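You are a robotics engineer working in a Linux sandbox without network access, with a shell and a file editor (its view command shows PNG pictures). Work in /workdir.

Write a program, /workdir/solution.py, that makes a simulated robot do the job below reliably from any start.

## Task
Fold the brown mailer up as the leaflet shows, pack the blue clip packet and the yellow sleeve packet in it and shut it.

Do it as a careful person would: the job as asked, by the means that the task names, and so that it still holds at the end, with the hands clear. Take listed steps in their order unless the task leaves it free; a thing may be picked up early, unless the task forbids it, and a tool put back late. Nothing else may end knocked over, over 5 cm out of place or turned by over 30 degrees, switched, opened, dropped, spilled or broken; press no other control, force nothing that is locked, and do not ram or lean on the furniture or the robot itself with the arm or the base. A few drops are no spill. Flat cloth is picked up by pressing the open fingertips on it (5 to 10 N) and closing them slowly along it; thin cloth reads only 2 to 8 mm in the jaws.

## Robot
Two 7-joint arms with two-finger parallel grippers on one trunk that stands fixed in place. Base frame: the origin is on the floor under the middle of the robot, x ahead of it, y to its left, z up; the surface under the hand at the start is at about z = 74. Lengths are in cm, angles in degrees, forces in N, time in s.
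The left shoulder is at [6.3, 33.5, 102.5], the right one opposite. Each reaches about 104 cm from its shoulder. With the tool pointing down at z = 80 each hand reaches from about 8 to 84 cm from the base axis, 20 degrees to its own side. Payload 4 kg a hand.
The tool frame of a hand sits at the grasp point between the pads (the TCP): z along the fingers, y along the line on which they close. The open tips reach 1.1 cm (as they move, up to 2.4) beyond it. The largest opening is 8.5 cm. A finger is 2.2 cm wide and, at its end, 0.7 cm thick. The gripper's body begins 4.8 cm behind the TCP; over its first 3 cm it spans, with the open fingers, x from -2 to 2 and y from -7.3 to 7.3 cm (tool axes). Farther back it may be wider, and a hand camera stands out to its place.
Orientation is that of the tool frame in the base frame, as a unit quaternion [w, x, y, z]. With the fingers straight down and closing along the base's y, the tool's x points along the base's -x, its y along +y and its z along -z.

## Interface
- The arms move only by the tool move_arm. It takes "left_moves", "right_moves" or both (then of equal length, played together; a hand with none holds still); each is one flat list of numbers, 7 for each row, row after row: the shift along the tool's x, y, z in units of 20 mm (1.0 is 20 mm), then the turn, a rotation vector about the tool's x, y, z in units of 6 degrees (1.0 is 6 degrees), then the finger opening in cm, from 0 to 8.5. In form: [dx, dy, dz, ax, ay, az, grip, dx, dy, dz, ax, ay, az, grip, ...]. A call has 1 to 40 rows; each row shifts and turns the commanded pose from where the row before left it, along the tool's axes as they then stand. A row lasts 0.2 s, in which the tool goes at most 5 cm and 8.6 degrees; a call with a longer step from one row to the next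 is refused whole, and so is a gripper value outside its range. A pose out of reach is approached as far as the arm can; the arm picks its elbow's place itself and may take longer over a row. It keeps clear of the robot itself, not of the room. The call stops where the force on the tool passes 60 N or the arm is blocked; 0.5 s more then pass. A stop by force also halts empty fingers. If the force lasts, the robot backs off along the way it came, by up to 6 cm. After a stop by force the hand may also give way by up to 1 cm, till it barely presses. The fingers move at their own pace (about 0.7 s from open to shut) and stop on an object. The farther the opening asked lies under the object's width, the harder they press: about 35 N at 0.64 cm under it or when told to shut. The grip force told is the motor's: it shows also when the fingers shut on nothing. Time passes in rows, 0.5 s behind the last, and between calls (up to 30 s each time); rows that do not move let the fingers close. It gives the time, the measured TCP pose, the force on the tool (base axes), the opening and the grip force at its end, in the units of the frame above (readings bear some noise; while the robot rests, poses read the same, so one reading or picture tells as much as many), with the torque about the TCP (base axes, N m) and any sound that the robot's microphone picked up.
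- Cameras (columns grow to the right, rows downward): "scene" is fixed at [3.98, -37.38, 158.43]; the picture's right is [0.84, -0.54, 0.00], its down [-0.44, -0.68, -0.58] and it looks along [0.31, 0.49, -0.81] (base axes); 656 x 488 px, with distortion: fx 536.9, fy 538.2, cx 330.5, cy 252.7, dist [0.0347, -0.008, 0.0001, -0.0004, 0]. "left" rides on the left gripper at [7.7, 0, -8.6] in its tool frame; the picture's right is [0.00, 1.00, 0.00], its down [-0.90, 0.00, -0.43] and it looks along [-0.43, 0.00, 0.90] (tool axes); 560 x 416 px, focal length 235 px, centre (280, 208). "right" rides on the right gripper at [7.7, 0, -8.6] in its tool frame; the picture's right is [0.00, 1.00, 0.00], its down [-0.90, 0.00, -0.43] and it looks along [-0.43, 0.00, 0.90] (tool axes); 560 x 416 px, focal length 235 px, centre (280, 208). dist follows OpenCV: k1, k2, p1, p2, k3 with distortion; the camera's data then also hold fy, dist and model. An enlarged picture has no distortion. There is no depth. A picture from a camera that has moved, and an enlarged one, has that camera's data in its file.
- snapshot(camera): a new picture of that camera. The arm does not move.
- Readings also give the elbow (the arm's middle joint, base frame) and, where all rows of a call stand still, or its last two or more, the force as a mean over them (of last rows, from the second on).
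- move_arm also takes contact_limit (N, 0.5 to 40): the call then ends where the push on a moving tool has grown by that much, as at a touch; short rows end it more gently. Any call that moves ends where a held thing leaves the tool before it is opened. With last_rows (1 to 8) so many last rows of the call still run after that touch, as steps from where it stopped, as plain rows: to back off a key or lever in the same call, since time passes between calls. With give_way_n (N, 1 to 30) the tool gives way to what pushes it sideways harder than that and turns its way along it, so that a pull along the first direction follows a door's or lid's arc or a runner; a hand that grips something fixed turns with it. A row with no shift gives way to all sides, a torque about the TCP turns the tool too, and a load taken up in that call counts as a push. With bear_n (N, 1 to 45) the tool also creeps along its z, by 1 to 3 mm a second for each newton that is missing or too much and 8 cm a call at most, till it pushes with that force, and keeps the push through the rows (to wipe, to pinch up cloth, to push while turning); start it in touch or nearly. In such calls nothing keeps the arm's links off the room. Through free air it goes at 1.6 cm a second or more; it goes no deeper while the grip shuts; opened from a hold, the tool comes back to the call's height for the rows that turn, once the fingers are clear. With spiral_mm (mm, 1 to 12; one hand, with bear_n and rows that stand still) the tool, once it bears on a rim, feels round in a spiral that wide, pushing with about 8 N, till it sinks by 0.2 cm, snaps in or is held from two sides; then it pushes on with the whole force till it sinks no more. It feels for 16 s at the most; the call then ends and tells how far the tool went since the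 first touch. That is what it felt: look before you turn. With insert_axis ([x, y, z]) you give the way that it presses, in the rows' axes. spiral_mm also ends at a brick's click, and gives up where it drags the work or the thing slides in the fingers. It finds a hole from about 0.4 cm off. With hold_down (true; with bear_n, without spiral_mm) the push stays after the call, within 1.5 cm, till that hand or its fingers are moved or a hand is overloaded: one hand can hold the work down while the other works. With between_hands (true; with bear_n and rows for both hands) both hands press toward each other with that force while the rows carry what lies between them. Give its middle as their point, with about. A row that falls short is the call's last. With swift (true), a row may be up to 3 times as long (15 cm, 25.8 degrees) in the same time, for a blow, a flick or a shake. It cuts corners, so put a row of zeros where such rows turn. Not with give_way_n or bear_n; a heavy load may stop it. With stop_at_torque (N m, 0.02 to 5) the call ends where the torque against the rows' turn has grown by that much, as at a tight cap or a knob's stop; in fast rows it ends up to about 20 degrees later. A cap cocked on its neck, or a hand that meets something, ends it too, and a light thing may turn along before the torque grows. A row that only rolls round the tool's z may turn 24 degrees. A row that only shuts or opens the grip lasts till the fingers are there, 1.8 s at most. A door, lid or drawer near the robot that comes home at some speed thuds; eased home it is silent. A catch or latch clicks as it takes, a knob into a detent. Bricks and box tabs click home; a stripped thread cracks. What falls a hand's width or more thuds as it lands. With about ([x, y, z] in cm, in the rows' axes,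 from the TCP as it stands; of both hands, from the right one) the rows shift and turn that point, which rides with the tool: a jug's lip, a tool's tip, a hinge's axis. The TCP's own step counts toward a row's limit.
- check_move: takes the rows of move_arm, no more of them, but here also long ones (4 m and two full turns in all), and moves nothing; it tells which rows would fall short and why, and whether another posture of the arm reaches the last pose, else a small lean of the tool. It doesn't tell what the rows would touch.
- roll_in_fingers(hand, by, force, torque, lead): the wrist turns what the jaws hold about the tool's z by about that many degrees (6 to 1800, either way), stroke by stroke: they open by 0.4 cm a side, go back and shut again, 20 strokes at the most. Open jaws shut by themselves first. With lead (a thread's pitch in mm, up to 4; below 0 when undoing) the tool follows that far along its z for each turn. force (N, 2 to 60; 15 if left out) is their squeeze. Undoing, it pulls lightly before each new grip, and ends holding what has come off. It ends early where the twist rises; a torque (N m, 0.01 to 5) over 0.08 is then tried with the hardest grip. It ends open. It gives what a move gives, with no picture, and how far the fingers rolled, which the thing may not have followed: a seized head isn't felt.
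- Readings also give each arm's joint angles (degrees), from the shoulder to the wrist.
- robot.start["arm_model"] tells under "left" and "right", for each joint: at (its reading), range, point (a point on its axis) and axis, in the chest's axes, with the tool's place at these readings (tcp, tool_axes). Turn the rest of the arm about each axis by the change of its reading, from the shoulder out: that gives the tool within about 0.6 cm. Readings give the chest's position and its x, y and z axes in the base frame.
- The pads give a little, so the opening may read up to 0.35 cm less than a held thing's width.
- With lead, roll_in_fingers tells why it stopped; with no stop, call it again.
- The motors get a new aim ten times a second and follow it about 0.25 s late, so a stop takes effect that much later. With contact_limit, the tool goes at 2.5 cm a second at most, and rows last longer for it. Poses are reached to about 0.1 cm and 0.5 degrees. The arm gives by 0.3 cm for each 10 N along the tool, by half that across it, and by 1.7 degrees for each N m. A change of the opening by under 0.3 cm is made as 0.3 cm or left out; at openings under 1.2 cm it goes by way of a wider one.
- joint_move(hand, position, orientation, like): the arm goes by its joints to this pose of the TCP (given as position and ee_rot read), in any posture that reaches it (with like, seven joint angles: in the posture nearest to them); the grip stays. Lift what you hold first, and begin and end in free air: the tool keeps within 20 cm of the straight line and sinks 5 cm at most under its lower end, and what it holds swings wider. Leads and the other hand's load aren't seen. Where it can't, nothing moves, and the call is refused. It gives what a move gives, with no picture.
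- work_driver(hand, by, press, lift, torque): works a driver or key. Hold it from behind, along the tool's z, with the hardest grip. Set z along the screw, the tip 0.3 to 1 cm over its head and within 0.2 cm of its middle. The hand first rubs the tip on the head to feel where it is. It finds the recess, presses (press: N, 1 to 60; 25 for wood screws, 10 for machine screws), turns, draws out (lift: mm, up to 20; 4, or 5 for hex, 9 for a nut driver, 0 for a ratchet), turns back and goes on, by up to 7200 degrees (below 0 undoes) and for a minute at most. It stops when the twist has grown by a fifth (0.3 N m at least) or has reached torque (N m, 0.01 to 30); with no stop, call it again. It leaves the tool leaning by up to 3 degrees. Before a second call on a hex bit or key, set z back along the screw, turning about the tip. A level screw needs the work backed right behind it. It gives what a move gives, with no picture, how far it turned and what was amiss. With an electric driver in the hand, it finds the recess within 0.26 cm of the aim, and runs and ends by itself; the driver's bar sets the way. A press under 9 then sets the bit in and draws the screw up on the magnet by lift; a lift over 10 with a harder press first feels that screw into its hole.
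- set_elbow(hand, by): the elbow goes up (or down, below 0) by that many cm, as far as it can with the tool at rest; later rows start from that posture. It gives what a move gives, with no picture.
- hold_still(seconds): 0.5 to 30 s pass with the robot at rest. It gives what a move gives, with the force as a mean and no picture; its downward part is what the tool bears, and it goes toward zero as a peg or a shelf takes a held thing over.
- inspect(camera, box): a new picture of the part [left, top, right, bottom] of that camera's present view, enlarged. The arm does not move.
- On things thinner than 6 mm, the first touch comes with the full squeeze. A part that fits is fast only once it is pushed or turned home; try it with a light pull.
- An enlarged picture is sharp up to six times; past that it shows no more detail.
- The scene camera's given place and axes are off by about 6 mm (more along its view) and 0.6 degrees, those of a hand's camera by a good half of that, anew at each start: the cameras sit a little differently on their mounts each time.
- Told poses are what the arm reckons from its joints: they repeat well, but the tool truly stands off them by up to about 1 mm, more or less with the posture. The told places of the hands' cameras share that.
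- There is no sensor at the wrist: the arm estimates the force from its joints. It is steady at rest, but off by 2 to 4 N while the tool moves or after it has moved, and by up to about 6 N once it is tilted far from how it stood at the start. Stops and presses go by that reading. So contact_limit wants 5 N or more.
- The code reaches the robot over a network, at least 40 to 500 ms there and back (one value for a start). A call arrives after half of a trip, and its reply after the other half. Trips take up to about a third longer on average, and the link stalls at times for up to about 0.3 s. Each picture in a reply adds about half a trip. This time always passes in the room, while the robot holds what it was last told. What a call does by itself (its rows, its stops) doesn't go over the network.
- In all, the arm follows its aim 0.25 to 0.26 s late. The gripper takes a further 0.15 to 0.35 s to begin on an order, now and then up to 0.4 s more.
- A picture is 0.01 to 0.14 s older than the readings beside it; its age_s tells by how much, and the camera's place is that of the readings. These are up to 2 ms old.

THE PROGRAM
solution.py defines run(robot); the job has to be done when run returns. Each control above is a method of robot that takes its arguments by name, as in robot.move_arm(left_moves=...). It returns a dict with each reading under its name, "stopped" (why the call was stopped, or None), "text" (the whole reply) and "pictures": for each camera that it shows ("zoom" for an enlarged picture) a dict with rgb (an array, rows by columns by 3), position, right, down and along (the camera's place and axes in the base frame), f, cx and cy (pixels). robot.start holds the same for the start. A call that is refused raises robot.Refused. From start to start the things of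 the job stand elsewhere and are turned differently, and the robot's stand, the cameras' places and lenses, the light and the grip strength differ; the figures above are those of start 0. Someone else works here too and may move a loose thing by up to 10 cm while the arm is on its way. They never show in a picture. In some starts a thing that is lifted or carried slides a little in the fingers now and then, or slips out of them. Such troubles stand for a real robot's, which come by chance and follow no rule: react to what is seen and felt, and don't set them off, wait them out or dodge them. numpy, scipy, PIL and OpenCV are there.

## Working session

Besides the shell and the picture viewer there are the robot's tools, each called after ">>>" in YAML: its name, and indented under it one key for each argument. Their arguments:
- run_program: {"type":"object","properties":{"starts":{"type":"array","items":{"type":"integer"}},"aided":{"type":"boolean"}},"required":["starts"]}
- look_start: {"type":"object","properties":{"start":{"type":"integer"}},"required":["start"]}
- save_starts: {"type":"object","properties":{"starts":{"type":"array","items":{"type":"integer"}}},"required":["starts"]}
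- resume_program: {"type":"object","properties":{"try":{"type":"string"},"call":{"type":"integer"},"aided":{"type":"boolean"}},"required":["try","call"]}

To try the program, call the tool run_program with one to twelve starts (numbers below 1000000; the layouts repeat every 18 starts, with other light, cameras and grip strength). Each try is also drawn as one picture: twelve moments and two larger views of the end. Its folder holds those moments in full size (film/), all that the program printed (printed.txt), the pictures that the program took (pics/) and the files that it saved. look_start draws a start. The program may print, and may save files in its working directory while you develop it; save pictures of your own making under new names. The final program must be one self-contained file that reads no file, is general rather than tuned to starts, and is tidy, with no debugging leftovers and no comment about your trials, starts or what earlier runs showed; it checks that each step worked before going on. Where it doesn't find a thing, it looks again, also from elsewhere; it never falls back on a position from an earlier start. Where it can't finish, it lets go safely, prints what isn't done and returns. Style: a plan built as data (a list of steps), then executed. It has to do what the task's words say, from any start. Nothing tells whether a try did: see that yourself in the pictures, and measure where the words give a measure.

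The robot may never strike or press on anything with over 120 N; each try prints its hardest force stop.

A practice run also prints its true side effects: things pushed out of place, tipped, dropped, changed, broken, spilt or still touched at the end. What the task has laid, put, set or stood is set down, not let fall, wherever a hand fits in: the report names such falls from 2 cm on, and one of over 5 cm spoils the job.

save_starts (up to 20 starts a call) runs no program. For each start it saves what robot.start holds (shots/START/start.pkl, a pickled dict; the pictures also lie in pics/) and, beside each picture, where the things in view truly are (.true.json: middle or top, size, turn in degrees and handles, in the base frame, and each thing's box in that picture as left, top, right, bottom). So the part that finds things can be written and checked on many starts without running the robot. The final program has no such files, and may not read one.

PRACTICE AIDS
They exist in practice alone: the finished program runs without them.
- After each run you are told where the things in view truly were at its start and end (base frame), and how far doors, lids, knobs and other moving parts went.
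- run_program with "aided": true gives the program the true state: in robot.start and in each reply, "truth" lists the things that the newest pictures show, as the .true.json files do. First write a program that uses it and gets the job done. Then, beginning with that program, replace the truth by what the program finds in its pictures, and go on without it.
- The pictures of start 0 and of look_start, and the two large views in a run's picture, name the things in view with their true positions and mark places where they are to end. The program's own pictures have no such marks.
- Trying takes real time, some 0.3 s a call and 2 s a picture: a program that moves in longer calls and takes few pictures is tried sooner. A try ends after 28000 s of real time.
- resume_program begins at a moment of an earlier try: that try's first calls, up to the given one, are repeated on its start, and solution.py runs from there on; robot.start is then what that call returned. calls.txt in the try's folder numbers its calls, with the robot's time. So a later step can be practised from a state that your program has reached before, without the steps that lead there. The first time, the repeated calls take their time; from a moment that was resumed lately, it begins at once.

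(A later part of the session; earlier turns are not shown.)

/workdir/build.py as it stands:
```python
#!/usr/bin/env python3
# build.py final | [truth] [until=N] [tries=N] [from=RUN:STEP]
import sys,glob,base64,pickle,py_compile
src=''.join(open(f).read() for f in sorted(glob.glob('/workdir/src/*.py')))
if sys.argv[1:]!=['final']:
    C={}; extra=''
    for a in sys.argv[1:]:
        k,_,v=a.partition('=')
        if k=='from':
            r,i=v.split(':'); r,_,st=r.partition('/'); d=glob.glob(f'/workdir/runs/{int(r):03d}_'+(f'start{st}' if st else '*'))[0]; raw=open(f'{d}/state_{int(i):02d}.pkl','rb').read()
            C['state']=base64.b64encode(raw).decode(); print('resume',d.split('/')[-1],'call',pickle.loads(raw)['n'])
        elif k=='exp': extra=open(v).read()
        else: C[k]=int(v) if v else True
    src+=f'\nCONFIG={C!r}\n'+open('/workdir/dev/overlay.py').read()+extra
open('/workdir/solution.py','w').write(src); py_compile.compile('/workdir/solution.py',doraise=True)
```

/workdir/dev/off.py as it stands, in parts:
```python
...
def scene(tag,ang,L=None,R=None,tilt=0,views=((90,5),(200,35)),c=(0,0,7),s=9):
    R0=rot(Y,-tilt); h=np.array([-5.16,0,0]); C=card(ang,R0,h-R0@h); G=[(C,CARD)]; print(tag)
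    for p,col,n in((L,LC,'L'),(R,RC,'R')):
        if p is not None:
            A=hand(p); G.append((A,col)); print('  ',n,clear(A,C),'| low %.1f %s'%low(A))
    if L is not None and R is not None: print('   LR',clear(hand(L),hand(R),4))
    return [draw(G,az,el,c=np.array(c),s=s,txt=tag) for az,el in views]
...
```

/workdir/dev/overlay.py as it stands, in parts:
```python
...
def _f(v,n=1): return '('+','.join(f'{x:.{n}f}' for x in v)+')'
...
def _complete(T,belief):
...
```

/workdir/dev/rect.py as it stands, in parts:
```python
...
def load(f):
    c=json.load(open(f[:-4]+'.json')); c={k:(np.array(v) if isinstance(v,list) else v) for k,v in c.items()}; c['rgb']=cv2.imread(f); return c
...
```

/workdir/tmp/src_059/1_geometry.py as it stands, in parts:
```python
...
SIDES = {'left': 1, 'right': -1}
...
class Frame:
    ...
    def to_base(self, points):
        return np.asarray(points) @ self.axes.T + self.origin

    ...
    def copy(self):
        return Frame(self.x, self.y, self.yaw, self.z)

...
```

```bash
cd /workdir; cat dev/overlay.py; cat dev/sum.sh; cat dev/mont.py; ls dev; ls runs | tail -20
```

```text
# ===== development overlay =====
import pickle, base64, json
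np.set_printoptions(precision=2, suppress=True, linewidth=170)
TN={'front':'front wall','back':'back wall','lid':'lid','flap':'tuck flap'}
for _s in SIDES:
    for _a,_b in (('front ear','front ear'),('back ear','back ear'),('wing','lid wing'),('outer','outer wall'),('top','wall top'),('inner','inner wall')): TN[f'{_s} {_a}']=f'{_s} {_b}'
def _ab(n): return n[:2].upper() if ' ' not in n else ''.join(w[0] for w in n.split())
def _f(v,n=1): return '('+','.join(f'{x:.{n}f}' for x in v)+')'
class DEV: n=0; T={}; seen={}; log=None; job=None; step=''; shots=[]; k=0
def _truth(r):
    t=r.get('truth') if hasattr(r,'get') else None
    if t:
        DEV.seen={x['name']:x for x in (t['things'] if isinstance(t,dict) else t)}; DEV.T.update(DEV.seen)
def _angles(T): return {c:T['brown mailer '+n]['now'] for c,n in TN.items() if 'brown mailer '+n in T}
def _astr(a): return ' '.join(f'{_ab(c)}={v:.0f}' for c,v in a.items() if abs(v)>=1.5)
def _frame(T,angles):
    A=[];B=[]; F=folded(angles)
    for c in CREASES:
        n='brown mailer '+TN[c]
        if n in T and (c in('front','back') or 'outer' in c or (c in ('lid','flap') and abs(angles['back'])<2) or (c[-3:] in('top','ner') and abs(angles[c.split()[0]+' outer'])<2)):
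            R,t=F[PANELS[c].parent]; A.append((R@[*PANELS[c].hinge,.14]+t)[:2]); B.append(T[n]['pivot'][:2])
    m=T.get('brown mailer')
    if m: A.append([0,0]); B.append(m['centre'][:2])
    if not A: return None
    A=np.array(A,float);B=np.array(B,float); a=A-A.mean(0); b=B-B.mean(0)
    ys=[np.degrees(np.arctan2(T[n]['axis'][1]*s,T[n]['axis'][0]*s)) for n,s in(('brown mailer left outer wall',1),('brown mailer right outer wall',-1)) if n in T]
    ys+=[np.degrees(np.arctan2(-T[n]['axis'][0]*s,T[n]['axis'][1]*s)) for n,s in(('brown mailer front wall',1),('brown mailer back wall',-1)) if n in T]
    w=(a*a).sum(); y0=np.mean(ys) if ys else wrapped(m['yaw']+90,180) if m else 0
    yaw=np.degrees(np.arctan2((a[:,0]*b[:,1]-a[:,1]*b[:,0]).sum()+100*sin(y0),(a*b).sum()+100*cos(y0)))
    o=B.mean(0)-rot(Z,yaw)[:2,:2]@A.mean(0); return Frame(o[0],o[1],yaw)
_PIV={'wing':15.88,'front ear':-8.15,'back ear':8.15}
def _complete(T,belief):
    "true pose and angles; creases that are not listed are inferred from the pivots of what hangs on them"
    from scipy.optimize import least_squares
    A=dict(belief); A.update(_angles(T)); known=set(_angles(T)); f=_frame(T,A)
    if f is None: return None,A,known
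    anc=set()
    for c in known:
        while PANELS[c].parent!='base': c=PANELS[c].parent; anc.add(c)
    free=[c for c in anc-known if c in('front','back','lid') or 'outer' in c]
    def res(x):
        B=dict(A); B.update(zip(free,x[3:])); F=folded(B); fr=Frame(*x[:3]); r=[]
        for c in known:
            R,t=F[PANELS[c].parent]; h=np.array([*PANELS[c].hinge,.14]); h[0]=_PIV.get(c.split(' ',1)[-1],h[0]); e=T['brown mailer '+TN[c]]
            r+=list(fr.to_base(R@h+t)-e['pivot'])+list(5*(fr.axes@R@PANELS[c].axis-e['axis']))
        if 'brown mailer' in T: r+=list(x[:2]-T['brown mailer']['centre'][:2])
        return np.r_[r,(x[3:]-[A[c] for c in free])*1e-4]
    r=least_squares(res,[f.x,f.y,f.yaw]+[A[c] for c in free]); A.update(zip(free,r.x[3:])); return Frame(*r.x[:3]),A,known|set(free)
_call=Link.call
def _logged(self,control,**k):
    DEV.n+=1; r=_call(self,control,**k); _truth(r); job=DEV.job; m=job.mailer
    o=f"{DEV.n} {control[:4]} t{self.readings['time']:.0f}"
    for h in job.hands.values():
        if h.name+'_moves' in k or k.get('hand')==h.name:
            p=m.pose_from_base(h.measured()); o+=f" {h.name[0]}{len(k.get(h.name+'_moves',[]))//7} {_f(p.tip,2)} F{_f(m.axes.T@h.reading('force'),0)} w{h.reading('grip_width'):.1f}/{h.reading('grip_force'):.0f} q{_f(h.reading('joint angles')[3::2]+h.reading('joint angles')[6:],0)} s{h.elbow_swing:.0f}"
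    if control=='move_arm' and DEV.seen:
        t=DEV.seen.get('brown mailer')
        if t: o+=f" M{_f(m.from_base(np.array(t['centre']))[:2])}y{wrapped(t['yaw']+90-m.yaw,180):.0f}"+(f"t{t['tilt']}" if t['tilt'] else '')
        o+=' '+_astr(_angles(DEV.seen))
    odd=[l for l in r.get('text','').split('\n') if l and not l.startswith(('time','left_','right_','chest','left joints','right joints','stops so far'))]
    if control not in('snapshot','inspect'): o+=(' STOP '+r['stopped'][:110] if r.get('stopped') else ' NOTE '+' / '.join(odd)[:200] if odd else '')
    DEV.log.write(o+'\n'); DEV.log.flush()
    for name,pic in (r.get('pictures') or {}).items():
        DEV.shots.append(dict(n=DEV.n,cam=k.get('camera'),pic={a:b for a,b in pic.items() if a!='rgb'},truth=DEV.seen,step=DEV.step,
            hands={s:(lambda p:(p.tip,p.axes,p.grip))(h.measured()) for s,h in job.hands.items()},belief=(m.x,m.y,m.yaw,dict(m.angles))))
        cv2.imwrite(f'shot_{DEV.n:03d}.png',pic['rgb'][...,::-1])
    return r
Link.call=_logged
class TrueEyes:
    def __init__(s,link,hands,mailer): s.link,s.hands,s.mailer=link,hands,mailer; s.mounts={}
    def adopt(s,T):
        f,A,_=_complete(T,s.mailer.angles); s.mailer.angles.update(A)
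        if f: s.mailer.put_at(f)
    def search(s): s.adopt(DEV.T)
    def track(s,hands,creases=()):
        T={}
        for h in hands: s.link.call('snapshot',camera=h.name); T.update(DEV.seen)
        s.adopt(T)
    def packet(s,c):
        t=DEV.T['blue clip packet' if c=='blue' else 'yellow sleeve packet']; return Frame(*t['centre'][:2],t['yaw'],t['foot_top_z'][0])
    def survey_board(s):
        h=s.hands['right']; b=DEV.T['spares work board']['centre']
        h.go(viewpoint(np.array([b[0]-6,b[1]-3,TABLE+32]),np.array([b[0],b[1],TABLE]),-X),frame=BASE,wait=1); s.link.call('snapshot',camera='right')
        t=DEV.T['spares work board']; return Frame(*t['centre'][:2],t['yaw']),{c:s.packet(c) for c in PACKETS}
    def find_packet(s,c,h,near): s.link.call('snapshot',camera=h.name); return s.packet(c)
    def calibrate(s,rest):
        for side,views in (('left',(((7,14,32),(7,2,0),Y),((9,4,33),(7,0,0),-Y))),('right',(((3,-6,32),(7,0,0),Y),((8,-14,32),(8,0,0),X)))):
            h=s.hands[side]
            for eye,t,c in views:
                h.go(viewpoint(np.array(eye,float),t,c),wait=1); s.link.call('snapshot',camera=side)
                if side=='left': rest(h)
            if side=='right': h.go(viewpoint(np.array((3,-10,32.)),(7,0,0),Y)); rest(h)
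if CONFIG.get('truth'): Eyes=TrueEyes
def _state(job,i):
    m=job.mailer; fr=lambda f:f and (f.x,f.y,f.yaw,f.z)
    return dict(i=i,n=DEV.n,m=(m.x,m.y,m.yaw,dict(m.angles)),site=(job.site.near,job.site.far,fr(job.site.board)),packets={c:fr(p) for c,p in job.packets.items()},ach=set(job.achieved),
        grips={s:h.target.grip for s,h in job.hands.items()},T=DEV.T,eyes={k:v for k,v in vars(job.eyes).items() if k in('mounts','tints')})
def _restore(job,s):
    m=job.mailer; m.x,m.y,m.yaw,m.angles=s['m']; job.site.near,job.site.far,b=s['site']; job.site.board=b and Frame(*b)
    job.packets={c:Frame(*p) for c,p in s['packets'].items()}; job.achieved=s['ach']; DEV.T=s['T']; DEV.n=s['n']; vars(job.eyes).update(s['eyes'])
    return s['i']
_carry=carry_out; _plan=build_plan; _Job=Job
def Job(robot):
    DEV.log=open('log.txt','w'); job=DEV.job=_Job(robot); DEV.i=0
    if CONFIG.get('state'): DEV.i=_restore(job,pickle.loads(base64.b64decode(CONFIG['state'])))
    _truth(robot.start); return job
def build_plan(): return _plan()[DEV.i:CONFIG.get('until')]
DEV.depth=0
def carry_out(job,step):
    top=DEV.depth==0; DEV.depth+=1
    if top: pickle.dump(_state(job,DEV.i),open(f'state_{DEV.i:02d}.pkl','wb')); DEV.log.write(f'## {DEV.i} {step.name} @{DEV.n}\n')
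    n0=DEV.n; tries=[0]
    def act(j):
        tries[0]+=1; DEV.step=step.name; DEV.log.write(f'# try {tries[0]} {step.name} at {_f([j.mailer.x,j.mailer.y,j.mailer.yaw])} {_astr(j.mailer.angles)}\n'); step.act(j)
    try: ok=_carry(job,step._replace(act=act,tries=min(step.tries,CONFIG.get('tries',9))))
    finally: pickle.dump(DEV.shots,open('shots.pkl','wb')); DEV.depth-=1
    m=job.mailer; DEV.log.write(f"= {DEV.i if top else '+'} {step.name} @{n0} x{tries[0]} {'ok' if ok else 'FAILED'} t{job.link.readings['time']:.0f} {_f([m.x,m.y,m.yaw])} {_astr(m.angles)}\n"); DEV.log.flush()
    if top:
        DEV.i+=1
        if ok: pickle.dump(_state(job,DEV.i),open(f'state_{DEV.i:02d}.pkl','wb'))
    return ok
#!/bin/bash
# sum.sh FIRST [LAST]: retries, failures, real stops and notes
for d in /workdir/runs/*; do n=$(basename $d); if [ $((10#${n%%_*})) -ge $1 ] && [ $((10#${n%%_*})) -le ${2:-999} ]; then echo "--- $n"; grep "^=\|^!\|STOP\|NOTE" $d/log.txt | grep -v " x0 ok\| x1 ok\|held thing left\|heard: click\|changed by as much" | sed 's/ F(.*\(STOP\|NOTE\)/ \1/; s/out of reach, approached as far as the arm can//; s/ (1 is at the shoulder)//' | cut -c1-${W:-150}; fi; done
#!/usr/bin/env python3
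# mont.py run [pattern] [cols] [width] -> tmp/m.png
import sys,glob,cv2,numpy as np,os
run=sys.argv[1]
if run=='last': run=sorted(glob.glob('/workdir/runs/*'),key=os.path.getmtime)[-1]
elif not os.path.isdir(run): run=glob.glob(f'/workdir/runs/{int(run):03d}_*')[0]
pat=sys.argv[2] if len(sys.argv)>2 else '*'
cols=int(sys.argv[3]) if len(sys.argv)>3 else 3
W=int(sys.argv[4]) if len(sys.argv)>4 else 500
fs=[]
for p in pat.split(','):
    fs+=[f for f in sorted(glob.glob(f'{run}/{p}.png' if '/' in p else f'{run}/pics/{p}.png')) if not os.path.basename(f).startswith('000') or p.startswith('000')]
H=int(W*0.745); ims=[]
for f in fs:
    im=cv2.imread(f); im=cv2.resize(im,(W,H),interpolation=cv2.INTER_AREA)
    g=im.mean()
    if g<95: im=np.clip(im*(95/g),0,255).astype(np.uint8)
    cv2.putText(im,os.path.basename(f)[:-4],(4,16),0,0.55,(0,255,255),1,cv2.LINE_AA); ims.append(im)
cols=min(cols,len(ims))
while len(ims)%cols: ims.append(np.zeros_like(ims[0]))
cv2.imwrite('/workdir/tmp/m.png',np.vstack([np.hstack(ims[i:i+cols]) for i in range(0,len(ims),cols)]))
print(run,len(fs))
base.py
e1.py
e2.py
e3.py
e4.py
e5.py
e6.py
e7.py
f1.py
f2.py
kin.py
m.py
model.py
mont.py
off.py
overlay.py
pr.sh
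prim.py
rect.py
sum.sh
tail.py
052_start10
053_start17
054_start10
055_start10
056_start17
056_start4
056_start7
057_start17
058_start11
058_start17
058_start4
058_start7
059_start18
059_start19
059_start20
059_start23
059_start25
059_start27
059_start29
059_start34
```

```bash
cd /workdir; python3 - <<'E'
import pickle
S=pickle.load(open('runs/059_start25/shots.pkl','rb'))
print(len(S))
for s in S: print(s['n'],s['cam'],s['step'],len(s['truth']),end=' | ')
print(); print(S[0]['pic']); print(list(S[0]['truth'].items())[:3])
E
ls shots/0 shots/0/pics; cat runs/059_start25/log.txt | grep "^=" 
```

```text
56
5 left find the blank 16 | 6 right find the blank 16 | 8 right find the packets 16 | 10 left find the packets 16 | 11 right find the packets 16 | 19 left make room for the front wall 16 | 20 right make room for the front wall 16 | 22 left adjust the cameras 16 | 25 left adjust the cameras 16 | 28 right adjust the cameras 16 | 30 right adjust the cameras 16 | 33 left adjust the cameras 16 | 34 right adjust the cameras 16 | 37 right raise the front wall 16 | 59 left raise the front wall 16 | 60 right raise the front wall 16 | 68 left make room for the back wall 16 | 69 right make room for the back wall 16 | 72 left raise the back wall 16 | 83 left raise the back wall 16 | 84 right raise the back wall 16 | 91 left make room for the sides 16 | 92 right make room for the sides 16 | 95 left fold the left ears in 16 | 109 left fold the left ears in 16 | 110 right fold the left ears in 16 | 113 right fold the right ears in 16 | 127 left fold the right ears in 16 | 128 right fold the right ears in 16 | 131 left set the walls upright 16 | 144 left set the walls upright 16 | 145 right set the walls upright 16 | 148 right roll the right side in 16 | 180 left roll the right side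 in 16 | 181 right roll the right side in 16 | 184 left roll the left side in 16 | 216 left roll the left side in 16 | 217 right roll the left side in 16 | 220 left fold the left wing 16 | 228 left fold the left wing 16 | 229 right fold the left wing 16 | 233 right fold the flap 16 | 244 left fold the flap 16 | 245 right fold the flap 16 | 249 right fold the right wing 16 | 259 left fold the right wing 16 | 260 right fold the right wing 16 | 262 right pack the blue packet 16 | 272 left pack the blue packet 16 | 273 right pack the blue packet 16 | 275 right pack the yellow packet 16 | 285 left pack the yellow packet 16 | 286 right pack the yellow packet 16 | 290 right shut the lid 16 | 310 left shut the lid 16 | 311 right shut the lid 16 | 
{'position': array([ 64.68,  39.82, 107.88]), 'right': array([-0.0638, -0.78  ,  0.6226]), 'down': array([-0.9379,  0.2601,  0.2298]), 'along': array([-0.3411, -0.5693, -0.7481]), 'f': 234.6, 'cx': 280.0, 'cy': 208.0, 'age_s': 0.044}
[('brown mailer', {'name': 'brown mailer', 'centre': [58.8, 17.3, 74.1], 'size': [17.6, 10.3, 0.3], 'yaw': -118.0, 'tilt': 0, 'foot_top_z': [74.0, 74.3]}), ('blue clip packet', {'name': 'blue clip packet', 'centre': [68.1, -14.1, 76.2], 'size': [8.2, 5.0, 1.7], 'yaw': -30.0, 'tilt': 0, 'foot_top_z': [75.4, 77.1]}), ('brown mailer inside', {'name': 'brown mailer inside', 'top': [59.1, 17.1, 74.3], 'size': [13.2, 7.6], 'yaw': -118.0})]
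shots/0:
pics
start.pkl

shots/0/pics:
000_left.json
000_left.png
000_left.true.json
000_right.json
000_right.png
000_right.true.json
000_scene.json
000_scene.png
000_scene.true.json
= 0 find the blank @0 x1 ok t13 (58.8,17.2,-28.3) 
= 1 find the packets @6 x1 ok t19 (58.8,17.2,-28.3) 
= 2 make room for the front wall @11 x1 ok t39 (55.5,16.6,6.1) 
= 3 adjust the cameras @20 x1 ok t68 (55.5,16.6,6.1) 
= 4 raise the front wall @34 x1 ok t122 (56.2,16.5,6.5) FR=86 BA=38 lfe=-29 rfe=-29
= + make room for the back wall @60 x1 ok t144 (52.2,17.9,17.9) FR=86 BA=38 lfe=-29 rfe=-29
= 5 raise the back wall @60 x1 ok t188 (52.3,18.0,17.8) FR=85 BA=88 LI=-35 lfe=-29 lbe=-40 rfe=-29 rbe=-40
= + make room for the sides @84 x1 ok t208 (53.4,13.9,-2.0) FR=86 BA=85 LI=-36 lfe=-29 lbe=-40 rfe=-29 rbe=-40
= 6 fold the left ears in @84 x1 ok t257 (53.4,13.9,-2.1) FR=77 BA=80 LI=-36 lfe=98 lbe=97 rfe=-29 rbe=-40
= + make room for the sides @110 x0 ok t257 (53.4,13.9,-2.1) FR=77 BA=80 LI=-36 lfe=98 lbe=97 rfe=-29 rbe=-40
= 7 fold the right ears in @110 x1 ok t308 (53.5,13.9,-1.9) FR=75 BA=74 LI=-36 lfe=98 lbe=97 rfe=95 rbe=95
= + make room for the sides @128 x0 ok t308 (53.5,13.9,-1.9) FR=75 BA=74 LI=-36 lfe=98 lbe=97 rfe=95 rbe=95
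= + set the walls upright @128 x1 ok t346 (53.6,14.5,-0.9) FR=87 BA=88 LI=-38 lfe=98 lbe=97 rfe=95 rbe=95
= 8 roll the right side in @128 x1 ok t416 (54.0,14.5,-1.2) FR=88 BA=88 LI=-38 lfe=98 lbe=97 rfe=90 rbe=89 ro=90 rt=94 ri=85
= + make room for the sides @181 x0 ok t416 (54.0,14.5,-1.2) FR=88 BA=88 LI=-38 lfe=98 lbe=97 rfe=90 rbe=89 ro=90 rt=94 ri=85
= 9 roll the left side in @181 x1 ok t491 (54.2,14.5,-1.7) FR=89 BA=89 LI=-38 lfe=90 lbe=90 lo=90 lt=94 li=85 rfe=89 rbe=89 ro=90 rt=94 ri=86
= + make room for the lid @217 x0 ok t491 (54.2,14.5,-1.7) FR=89 BA=89 LI=-38 lfe=90 lbe=90 lo=90 lt=94 li=85 rfe=89 rbe=89 ro=90 rt=94 ri=86
= 10 fold the left wing @217 x1 ok t528 (54.1,14.7,-1.7) FR=89 BA=90 LI=-40 lfe=90 lbe=90 lw=102 lo=90 lt=94 li=85 rfe=89 rbe=89 ro=90 rt=92 ri=87
= + make room for the lid @229 x0 ok t528 (54.1,14.7,-1.7) FR=89 BA=90 LI=-40 lfe=90 lbe=90 lw=102 lo=90 lt=94 li=85 rfe=89 rbe=89 ro=90 rt=92 ri=87
= 11 fold the flap @229 x1 ok t564 (54.3,14.6,-1.6) FR=89 BA=90 LI=-40 FL=54 lfe=90 lbe=90 lw=102 lo=90 lt=94 li=85 rfe=89 rbe=89 ro=90 rt=92 ri=87
= + make room for the lid @245 x0 ok t564 (54.3,14.6,-1.6) FR=89 BA=90 LI=-40 FL=54 lfe=90 lbe=90 lw=102 lo=90 lt=94 li=85 rfe=89 rbe=89 ro=90 rt=92 ri=87
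= 12 fold the right wing @245 x1 ok t605 (54.5,14.5,-1.6) FR=89 BA=90 LI=-40 FL=54 lfe=90 lbe=90 lw=102 lo=90 lt=94 li=85 rfe=89 rbe=89 rw=100 ro=90 rt=92 ri=87
= + make room for the lid @260 x0 ok t605 (54.5,14.5,-1.6) FR=89 BA=90 LI=-40 FL=54 lfe=90 lbe=90 lw=102 lo=90 lt=94 li=85 rfe=89 rbe=89 rw=100 ro=90 rt=92 ri=87
= 13 pack the blue packet @260 x1 ok t629 (54.5,14.5,-1.7) FR=89 BA=90 LI=-40 FL=54 lfe=90 lbe=90 lw=102 lo=90 lt=94 li=85 rfe=89 rbe=89 rw=100 ro=90 rt=92 ri=87
= + make room for the lid @273 x0 ok t629 (54.5,14.5,-1.7) FR=89 BA=90 LI=-40 FL=54 lfe=90 lbe=90 lw=102 lo=90 lt=94 li=85 rfe=89 rbe=89 rw=100 ro=90 rt=92 ri=87
= 14 pack the yellow packet @273 x1 ok t653 (54.5,14.5,-1.7) FR=89 BA=90 LI=-40 FL=54 lfe=90 lbe=90 lw=102 lo=90 lt=94 li=85 rfe=89 rbe=89 rw=100 ro=90 rt=92 ri=87
= + make room for the lid @286 x0 ok t653 (54.5,14.5,-1.7) FR=89 BA=90 LI=-40 FL=54 lfe=90 lbe=90 lw=102 lo=90 lt=94 li=85 rfe=89 rbe=89 rw=100 ro=90 rt=92 ri=87
= 15 shut the lid @286 x1 ok t710 (54.7,14.5,-1.9) FR=89 BA=91 LI=92 FL=88 lfe=90 lbe=90 lw=102 lo=90 lt=94 li=85 rfe=89 rbe=90 rw=100 ro=90 rt=91 ri=88
```

```bash
cd /workdir; python3 - <<'E'
import cv2,numpy as np,glob
ims=[]
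for i in (0,1,3,7,12,14):
    f=glob.glob(f'shots/{i}/pics/*scene.png')[0]; im=cv2.imread(f); ims.append(im)
cv2.imwrite('tmp/m.png',np.vstack([np.hstack(ims[:3]),np.hstack(ims[3:])]))
E
```

```text
(no output)
```

View /workdir/tmp/m.png

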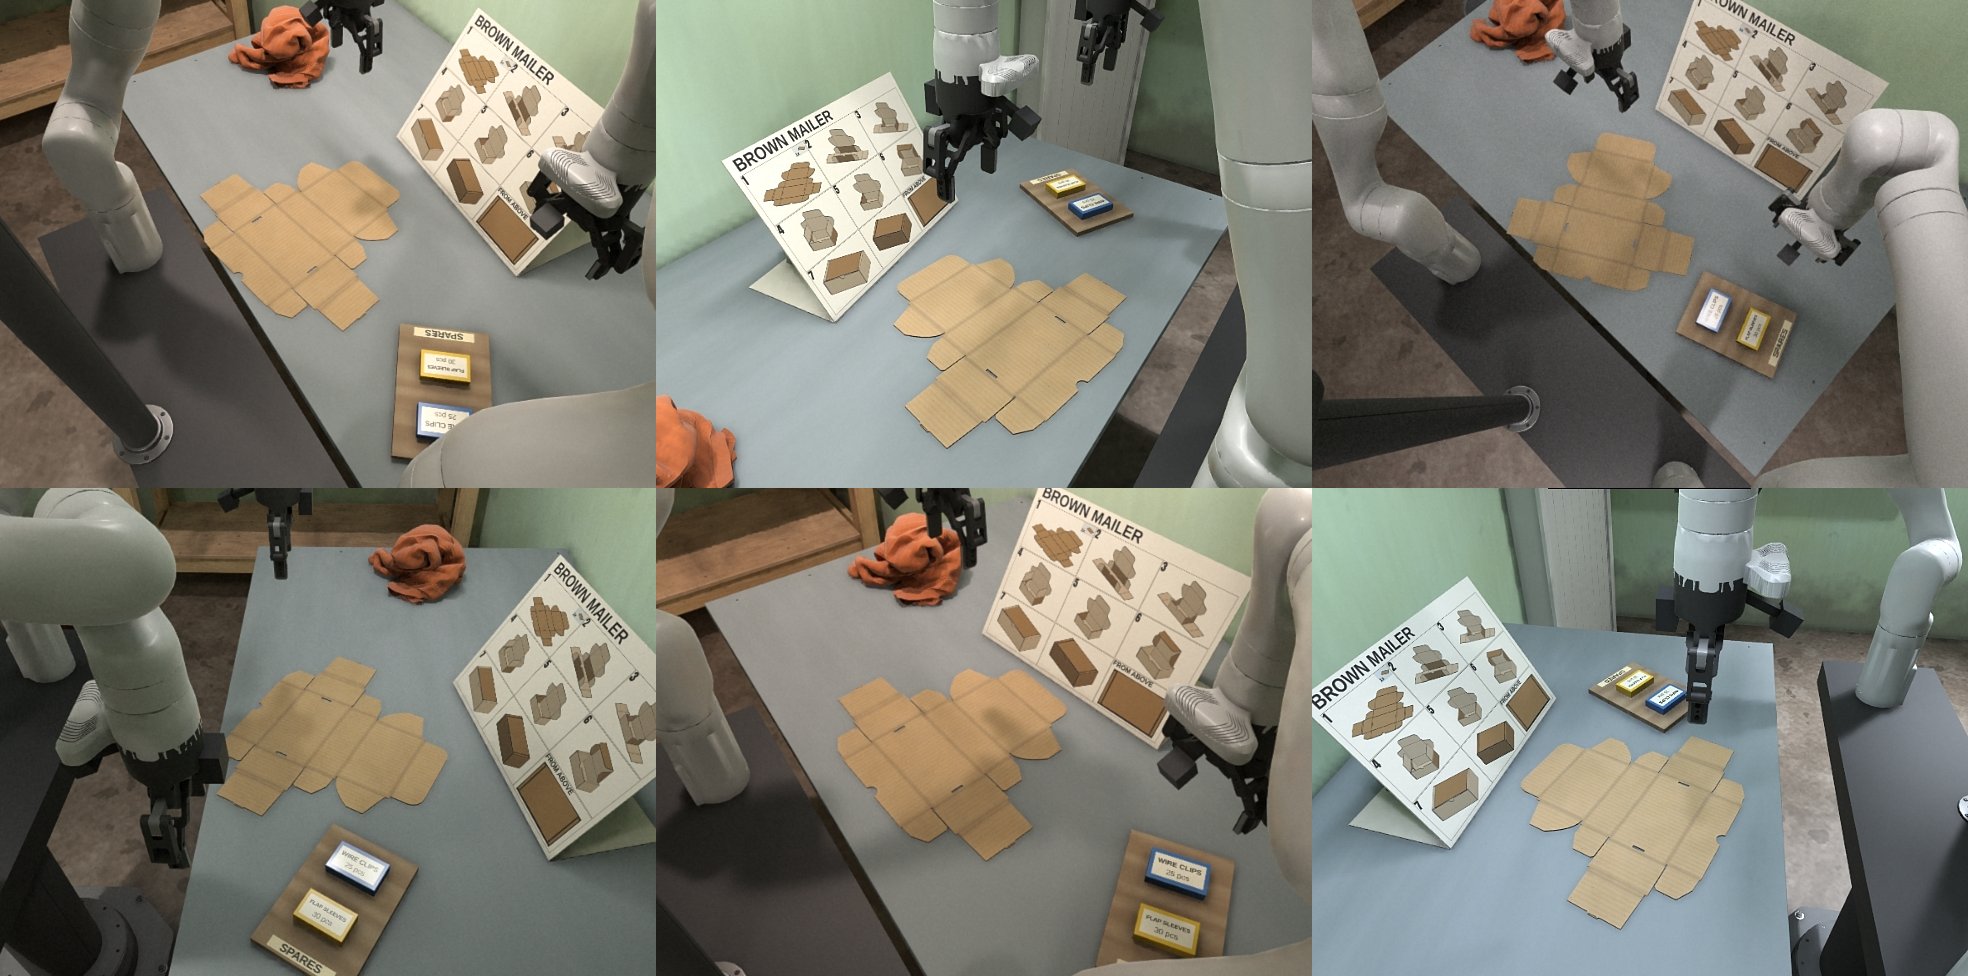

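```bash
cd /workdir; python3 dev/mont.py runs/059_start25 './shot_005,./shot_006,./shot_022,./shot_025,./shot_028,./shot_030,./shot_037,./shot_059,./shot_060,./shot_072,./shot_083,./shot_084,./shot_095,./shot_109,./shot_110,./shot_131' 4 490
```

```text
runs/059_start25 16
```

View /workdir/tmp/m.png

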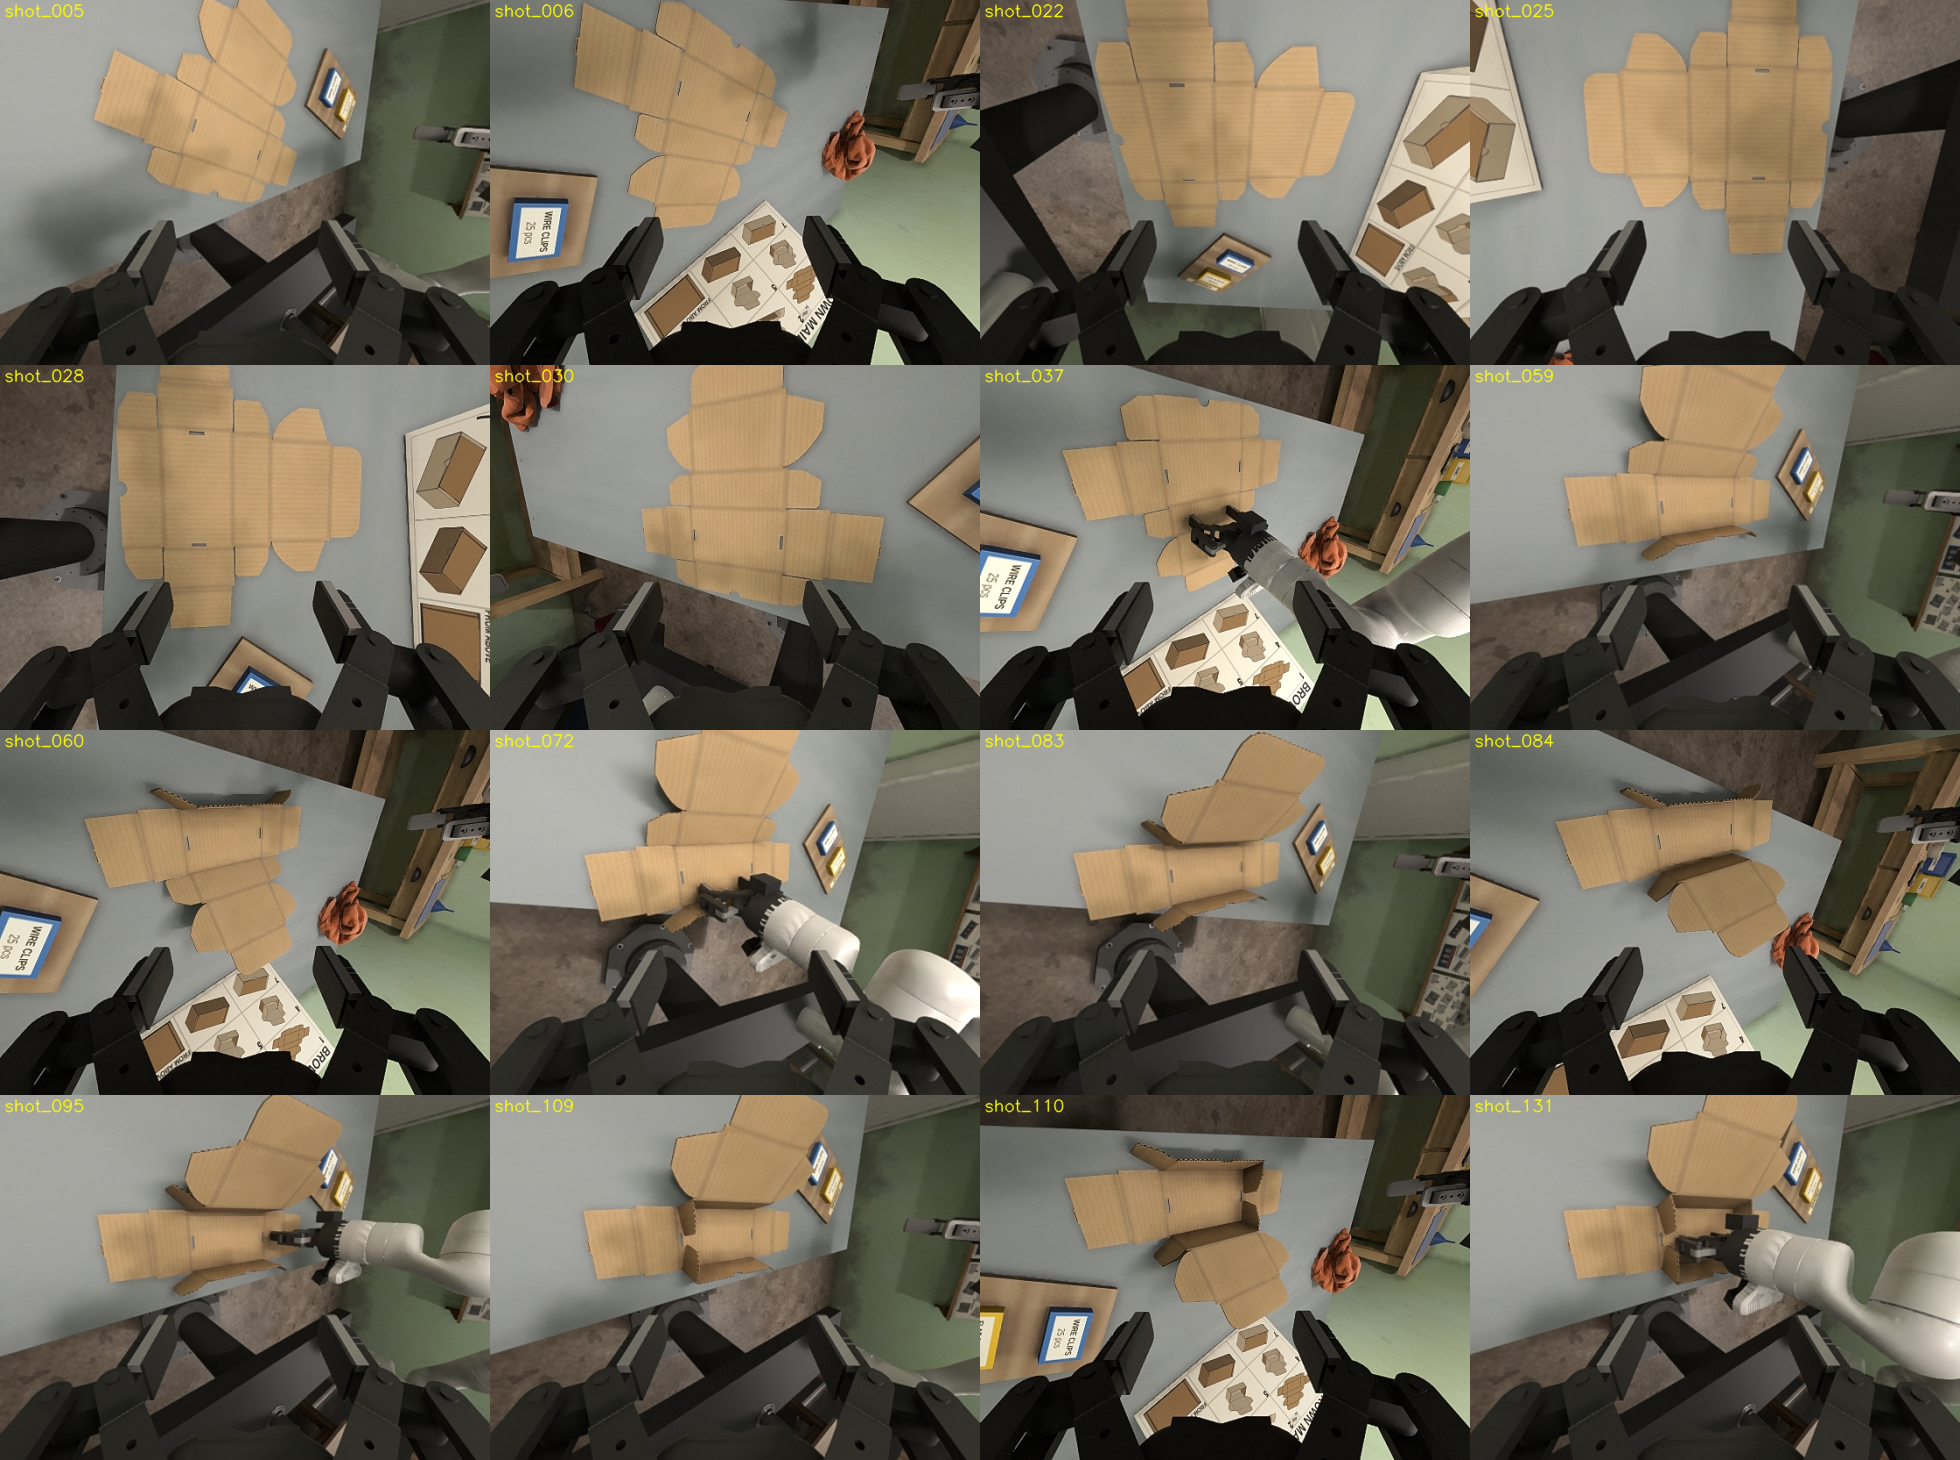

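```bash
cd /workdir; python3 dev/mont.py runs/059_start25 './shot_144,./shot_145,./shot_148,./shot_180,./shot_181,./shot_184,./shot_216,./shot_217,./shot_220,./shot_233,./shot_259,./shot_260,./shot_262,./shot_286,./shot_310,./shot_311' 4 490
```

```text
runs/059_start25 16
```

View /workdir/tmp/m.png

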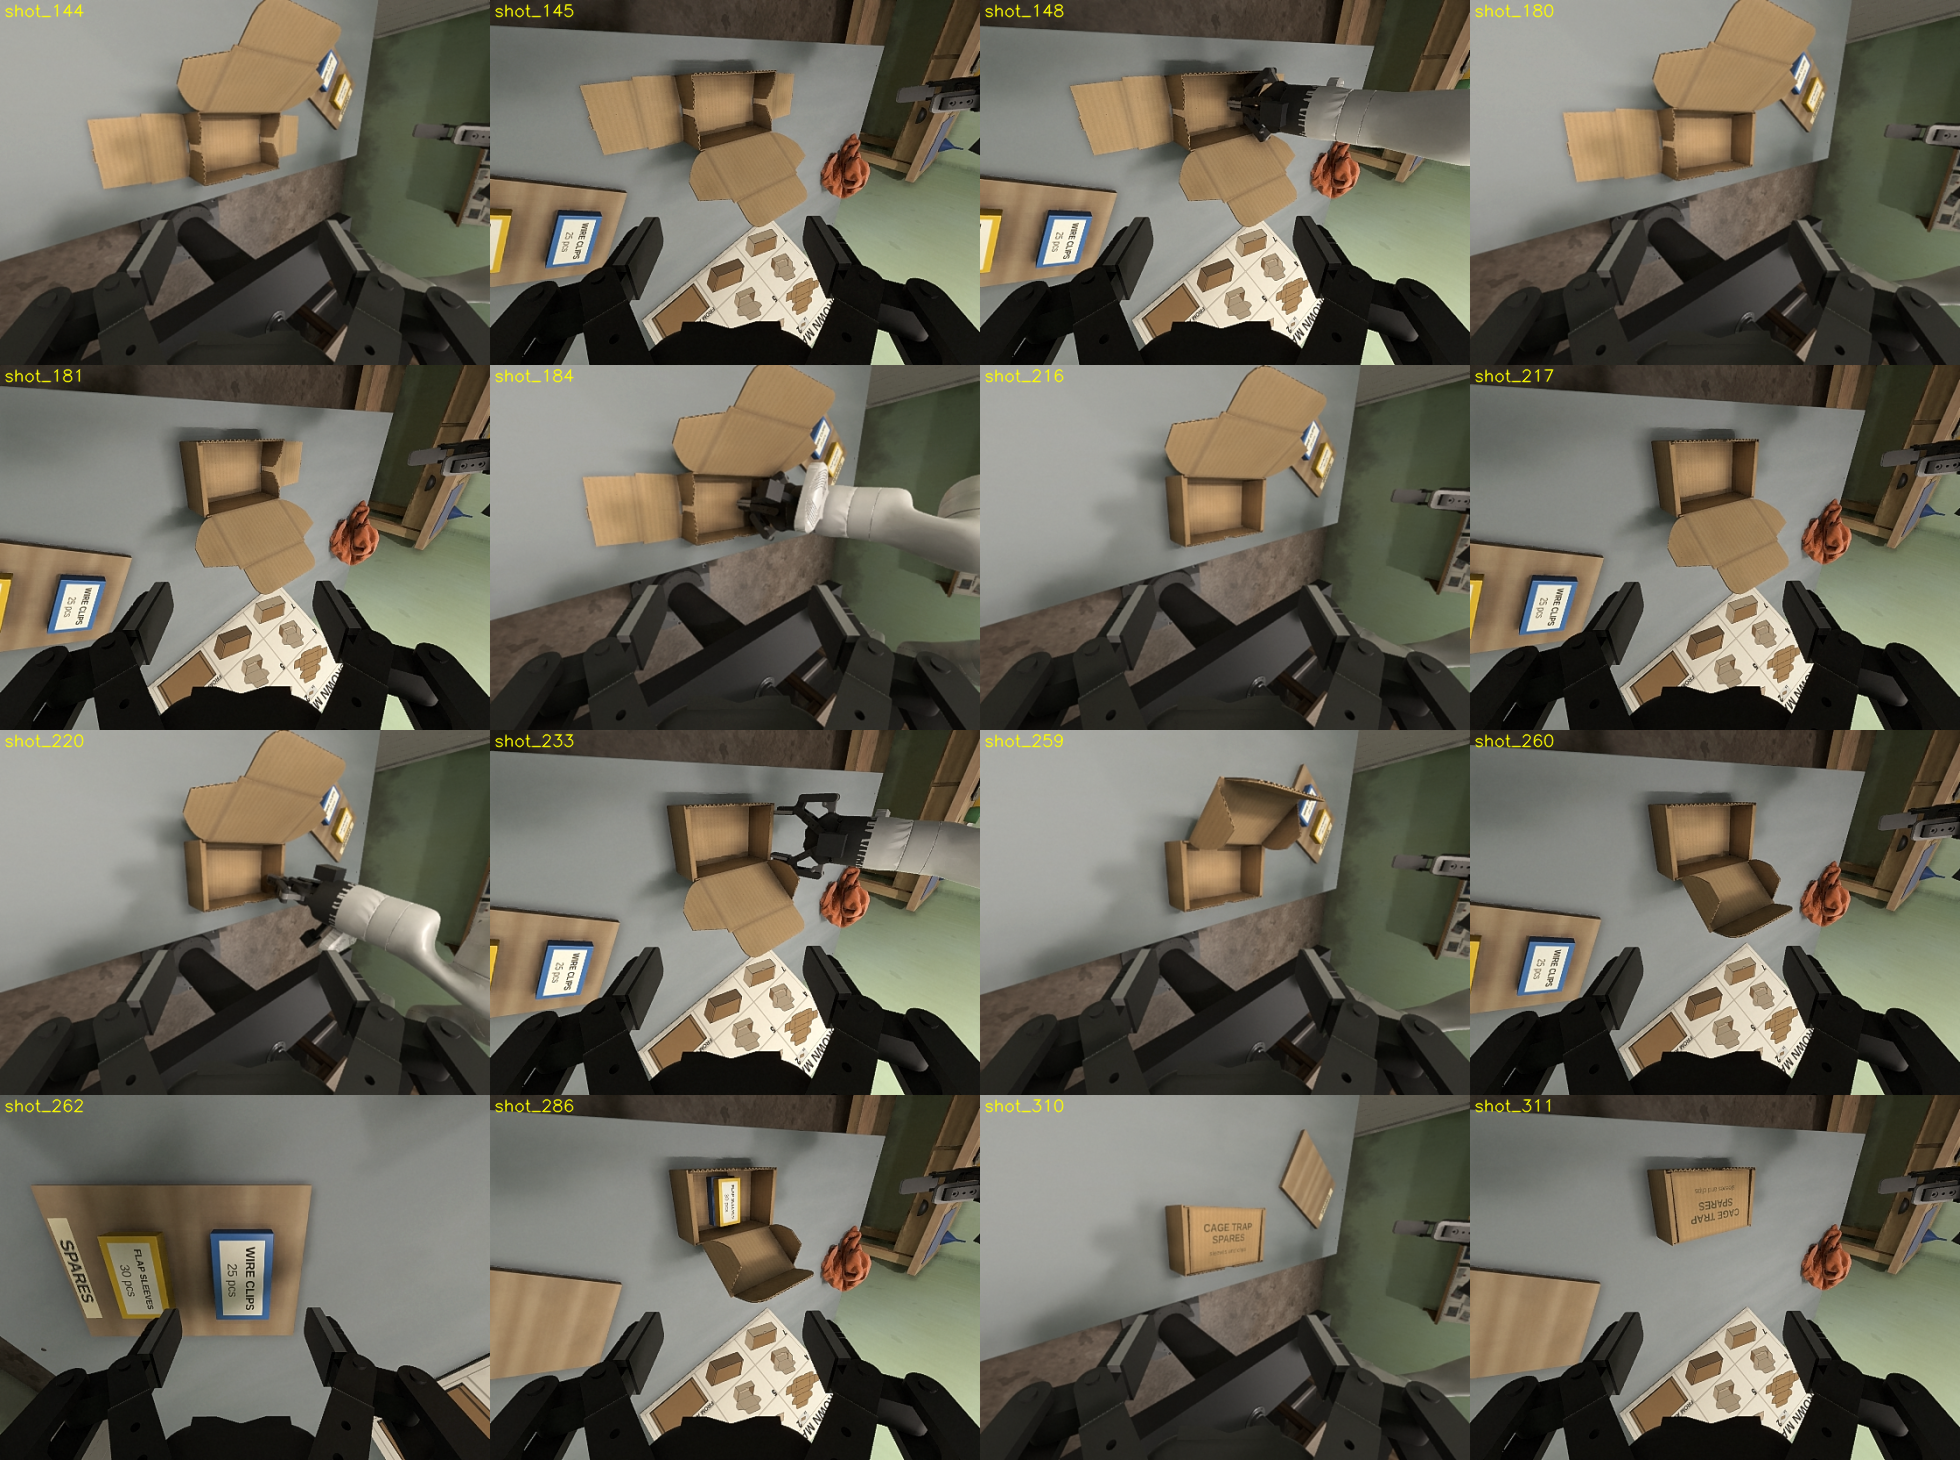

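```bash
cd /workdir; ./build.py truth >/dev/null; cat > dev/vis.py <<'E'
import sys,glob,pickle,cv2,numpy as np,importlib.util,subprocess
src=''.join(open(f).read() for f in sorted(glob.glob('/workdir/src/*.py')))+'\nCONFIG={}\n'+open('/workdir/dev/overlay.py').read()
exec(compile(src,'sol','exec'))
def load(run):
    d=glob.glob(f'/workdir/runs/{run}')[0]; S=pickle.load(open(d+'/shots.pkl','rb'))
    for i,s in enumerate(S):
        s['pic']['rgb']=cv2.imread(f"{d}/shot_{s['n']:03d}.png")[...,::-1].copy(); s['dir']=d
    # true state: merge the truths of neighbouring shots
    for i,s in enumerate(S):
        T=dict(s['truth'])
        for o in S[max(0,i-1):i+2]:
            if abs(o['n']-s['n'])==1: T={**o['truth'],**T}
        f,A,known=_complete(T,s['belief'][3]); s['true']=(f,A,known)
    return S
def proj(pic,P):
    d=np.asarray(P)-pic['position']; z=d@pic['along']
    return np.stack([pic['cx']+pic['f']*(d@pic['right'])/z,pic['cy']+pic['f']*(d@pic['down'])/z],-1)
E
cat > tmp/c1.py <<'E'
exec(open('/workdir/dev/vis.py').read())
import json
print([ [t['foot_top_z'] for t in (lambda j:j['things'] if isinstance(j,dict) else j)(json.load(open(f'shots/{i}/pics/000_scene.true.json'))) if t['name']=='brown mailer'][0][0] for i in range(18)])
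for st in (18,19,20,23,25,27,34,29):
    S=load(f'059_start{st}')
    for s in S[:2]+S[30:32]:
        f,A,_=s['true']; im=s['pic']['rgb'].astype(float)
        def col(P):
            p=proj(s['pic'],P).round().astype(int)
            if not(3<p[0]<557 and 3<p[1]<413): return 'out'
            c=im[p[1]-2:p[1]+3,p[0]-2:p[0]+3].reshape(-1,3); m=c.mean(0)
            return f"{_f(m,0)} {np.log(m[0]/m[2]):.2f} {np.log(m[1]**2/m[0]/m[2]):.2f} sd{c[:,1].std():.1f}"
        print(st,s['n'],s['cam'][0],'card',col(f.to_base([0,0,.28])),'| table',col(f.to_base([9,SIDES[s['cam']]*17,0])))
E
python3 tmp/c1.py
```

```text
[74.0, 74.0, 74.0, 74.0, 74.0, 74.0, 74.0, 74.0, 74.0, 74.0, 74.0, 74.0, 74.0, 74.0, 74.0, 74.0, 74.0, 74.0]
18 5 l card (187,162,127) 0.38 0.10 sd3.1 | table (150,160,168) -0.11 0.01 sd1.9
18 6 r card (186,165,137) 0.31 0.07 sd3.2 | table (137,151,168) -0.20 0.00 sd1.5
19 5 l card (151,128,98) 0.43 0.10 sd2.0 | table (122,128,133) -0.09 0.02 sd0.9
19 6 r card (159,137,109) 0.38 0.09 sd3.9 | table (110,119,128) -0.15 0.01 sd1.9
19 143 l card (183,154,120) 0.42 0.07 sd3.2 | table (148,156,161) -0.08 0.01 sd1.3
19 144 r card (152,129,104) 0.38 0.05 sd2.3 | table (95,103,110) -0.15 0.02 sd1.8
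20 5 l card (179,150,110) 0.49 0.14 sd2.0 | table (145,150,148) -0.02 0.04 sd0.6
20 6 r card (178,165,128) 0.33 0.17 sd2.6 | table (125,144,150) -0.19 0.10 sd0.8
20 144 l card (187,155,115) 0.48 0.11 sd1.4 | table (151,157,155) -0.02 0.05 sd0.9
20 145 r card (195,178,140) 0.33 0.15 sd2.2 | table (123,143,150) -0.20 0.11 sd2.2
23 5 l card (194,162,116) 0.51 0.16 sd3.1 | table (122,129,125) -0.02 0.09 sd1.4
23 6 r card (181,148,108) 0.52 0.12 sd3.0 | table (140,143,143) -0.02 0.02 sd1.5
23 163 r card (180,146,107) 0.52 0.10 sd1.6 | table (125,129,128) -0.02 0.05 sd3.1
23 166 l card (160,129,91) 0.57 0.14 sd3.8 | table (164,170,165) -0.00 0.07 sd1.3
25 5 l card (209,170,121) 0.54 0.13 sd2.1 | table (170,171,166) 0.03 0.04 sd0.7
25 6 r card (185,151,107) 0.55 0.14 sd2.9 | table (137,139,133) 0.03 0.05 sd0.7
25 144 l card (189,152,108) 0.56 0.12 sd2.0 | table (159,160,155) 0.03 0.04 sd0.8
25 145 r card (171,137,97) 0.56 0.12 sd1.5 | table (123,125,118) 0.04 0.07 sd1.5
27 5 l card (180,154,112) 0.47 0.16 sd2.7 | table (145,153,151) -0.05 0.07 sd1.1
27 6 r card (193,184,144) 0.30 0.19 sd2.7 | table (150,180,190) -0.23 0.13 sd2.3
27 135 l card (56,50,40) 0.35 0.10 sd26.8 | table (157,167,165) -0.05 0.08 sd1.4
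27 148 l card (188,159,117) 0.48 0.14 sd2.7 | table (152,162,159) -0.05 0.08 sd1.0
34 5 l card (185,158,124) 0.40 0.08 sd1.9 | table (152,160,170) -0.11 -0.01 sd0.7
34 6 r card (172,144,114) 0.41 0.06 sd3.3 | table (121,128,136) -0.11 -0.00 sd1.4
34 143 l card (177,149,119) 0.40 0.05 sd1.8 | table (147,155,163) -0.10 -0.00 sd1.2
34 144 r card (176,146,116) 0.42 0.04 sd2.7 | table (110,117,124) -0.12 0.00 sd1.5
29 5 l card (188,158,115) 0.49 0.14 sd2.7 | table (154,162,162) -0.05 0.05 sd1.7
29 6 r card (186,165,126) 0.39 0.15 sd2.0 | table (140,153,159) -0.13 0.06 sd1.8
29 140 r card (200,175,135) 0.39 0.12 sd1.0 | table (139,154,159) -0.13 0.07 sd1.1
29 143 r card (144,124,94) 0.42 0.13 sd2.9 | table (125,139,143) -0.13 0.07 sd1.5
```

```bash
cd /workdir; cat > tmp/c2.py <<'E'
exec(open('/workdir/dev/vis.py').read())
ims=[]
for st,n in((25,145),(25,259),(20,144)):
    S=load(f'059_start{st}'); s=[s for s in S if s['n']==n][0]
    im=s['pic']['rgb'].astype(np.float32)+4
    c=np.log(im[...,0]/im[...,2]); g=np.log(im[...,1]**2/im[...,0]/im[...,2])
    box=(slice(10,290),slice(80,420))
    a=s['pic']['rgb'][...,::-1][box]
    t=-0.02 if st==20 else .03
    b=cv2.applyColorMap(np.clip((c-t+.2)/1.2*255,0,255).astype(np.uint8),cv2.COLORMAP_TURBO)[box]
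    d=cv2.applyColorMap(np.clip((g+.3)/.7*255,0,255).astype(np.uint8),cv2.COLORMAP_TURBO)[box]
    ims.append(np.hstack([cv2.resize(x,None,fx=1.9,fy=1.9,interpolation=cv2.INTER_NEAREST) for x in(a,b,d)]))
cv2.imwrite('tmp/m.png',np.vstack(ims))
E
python3 tmp/c2.py
```

```text
(no output)
```

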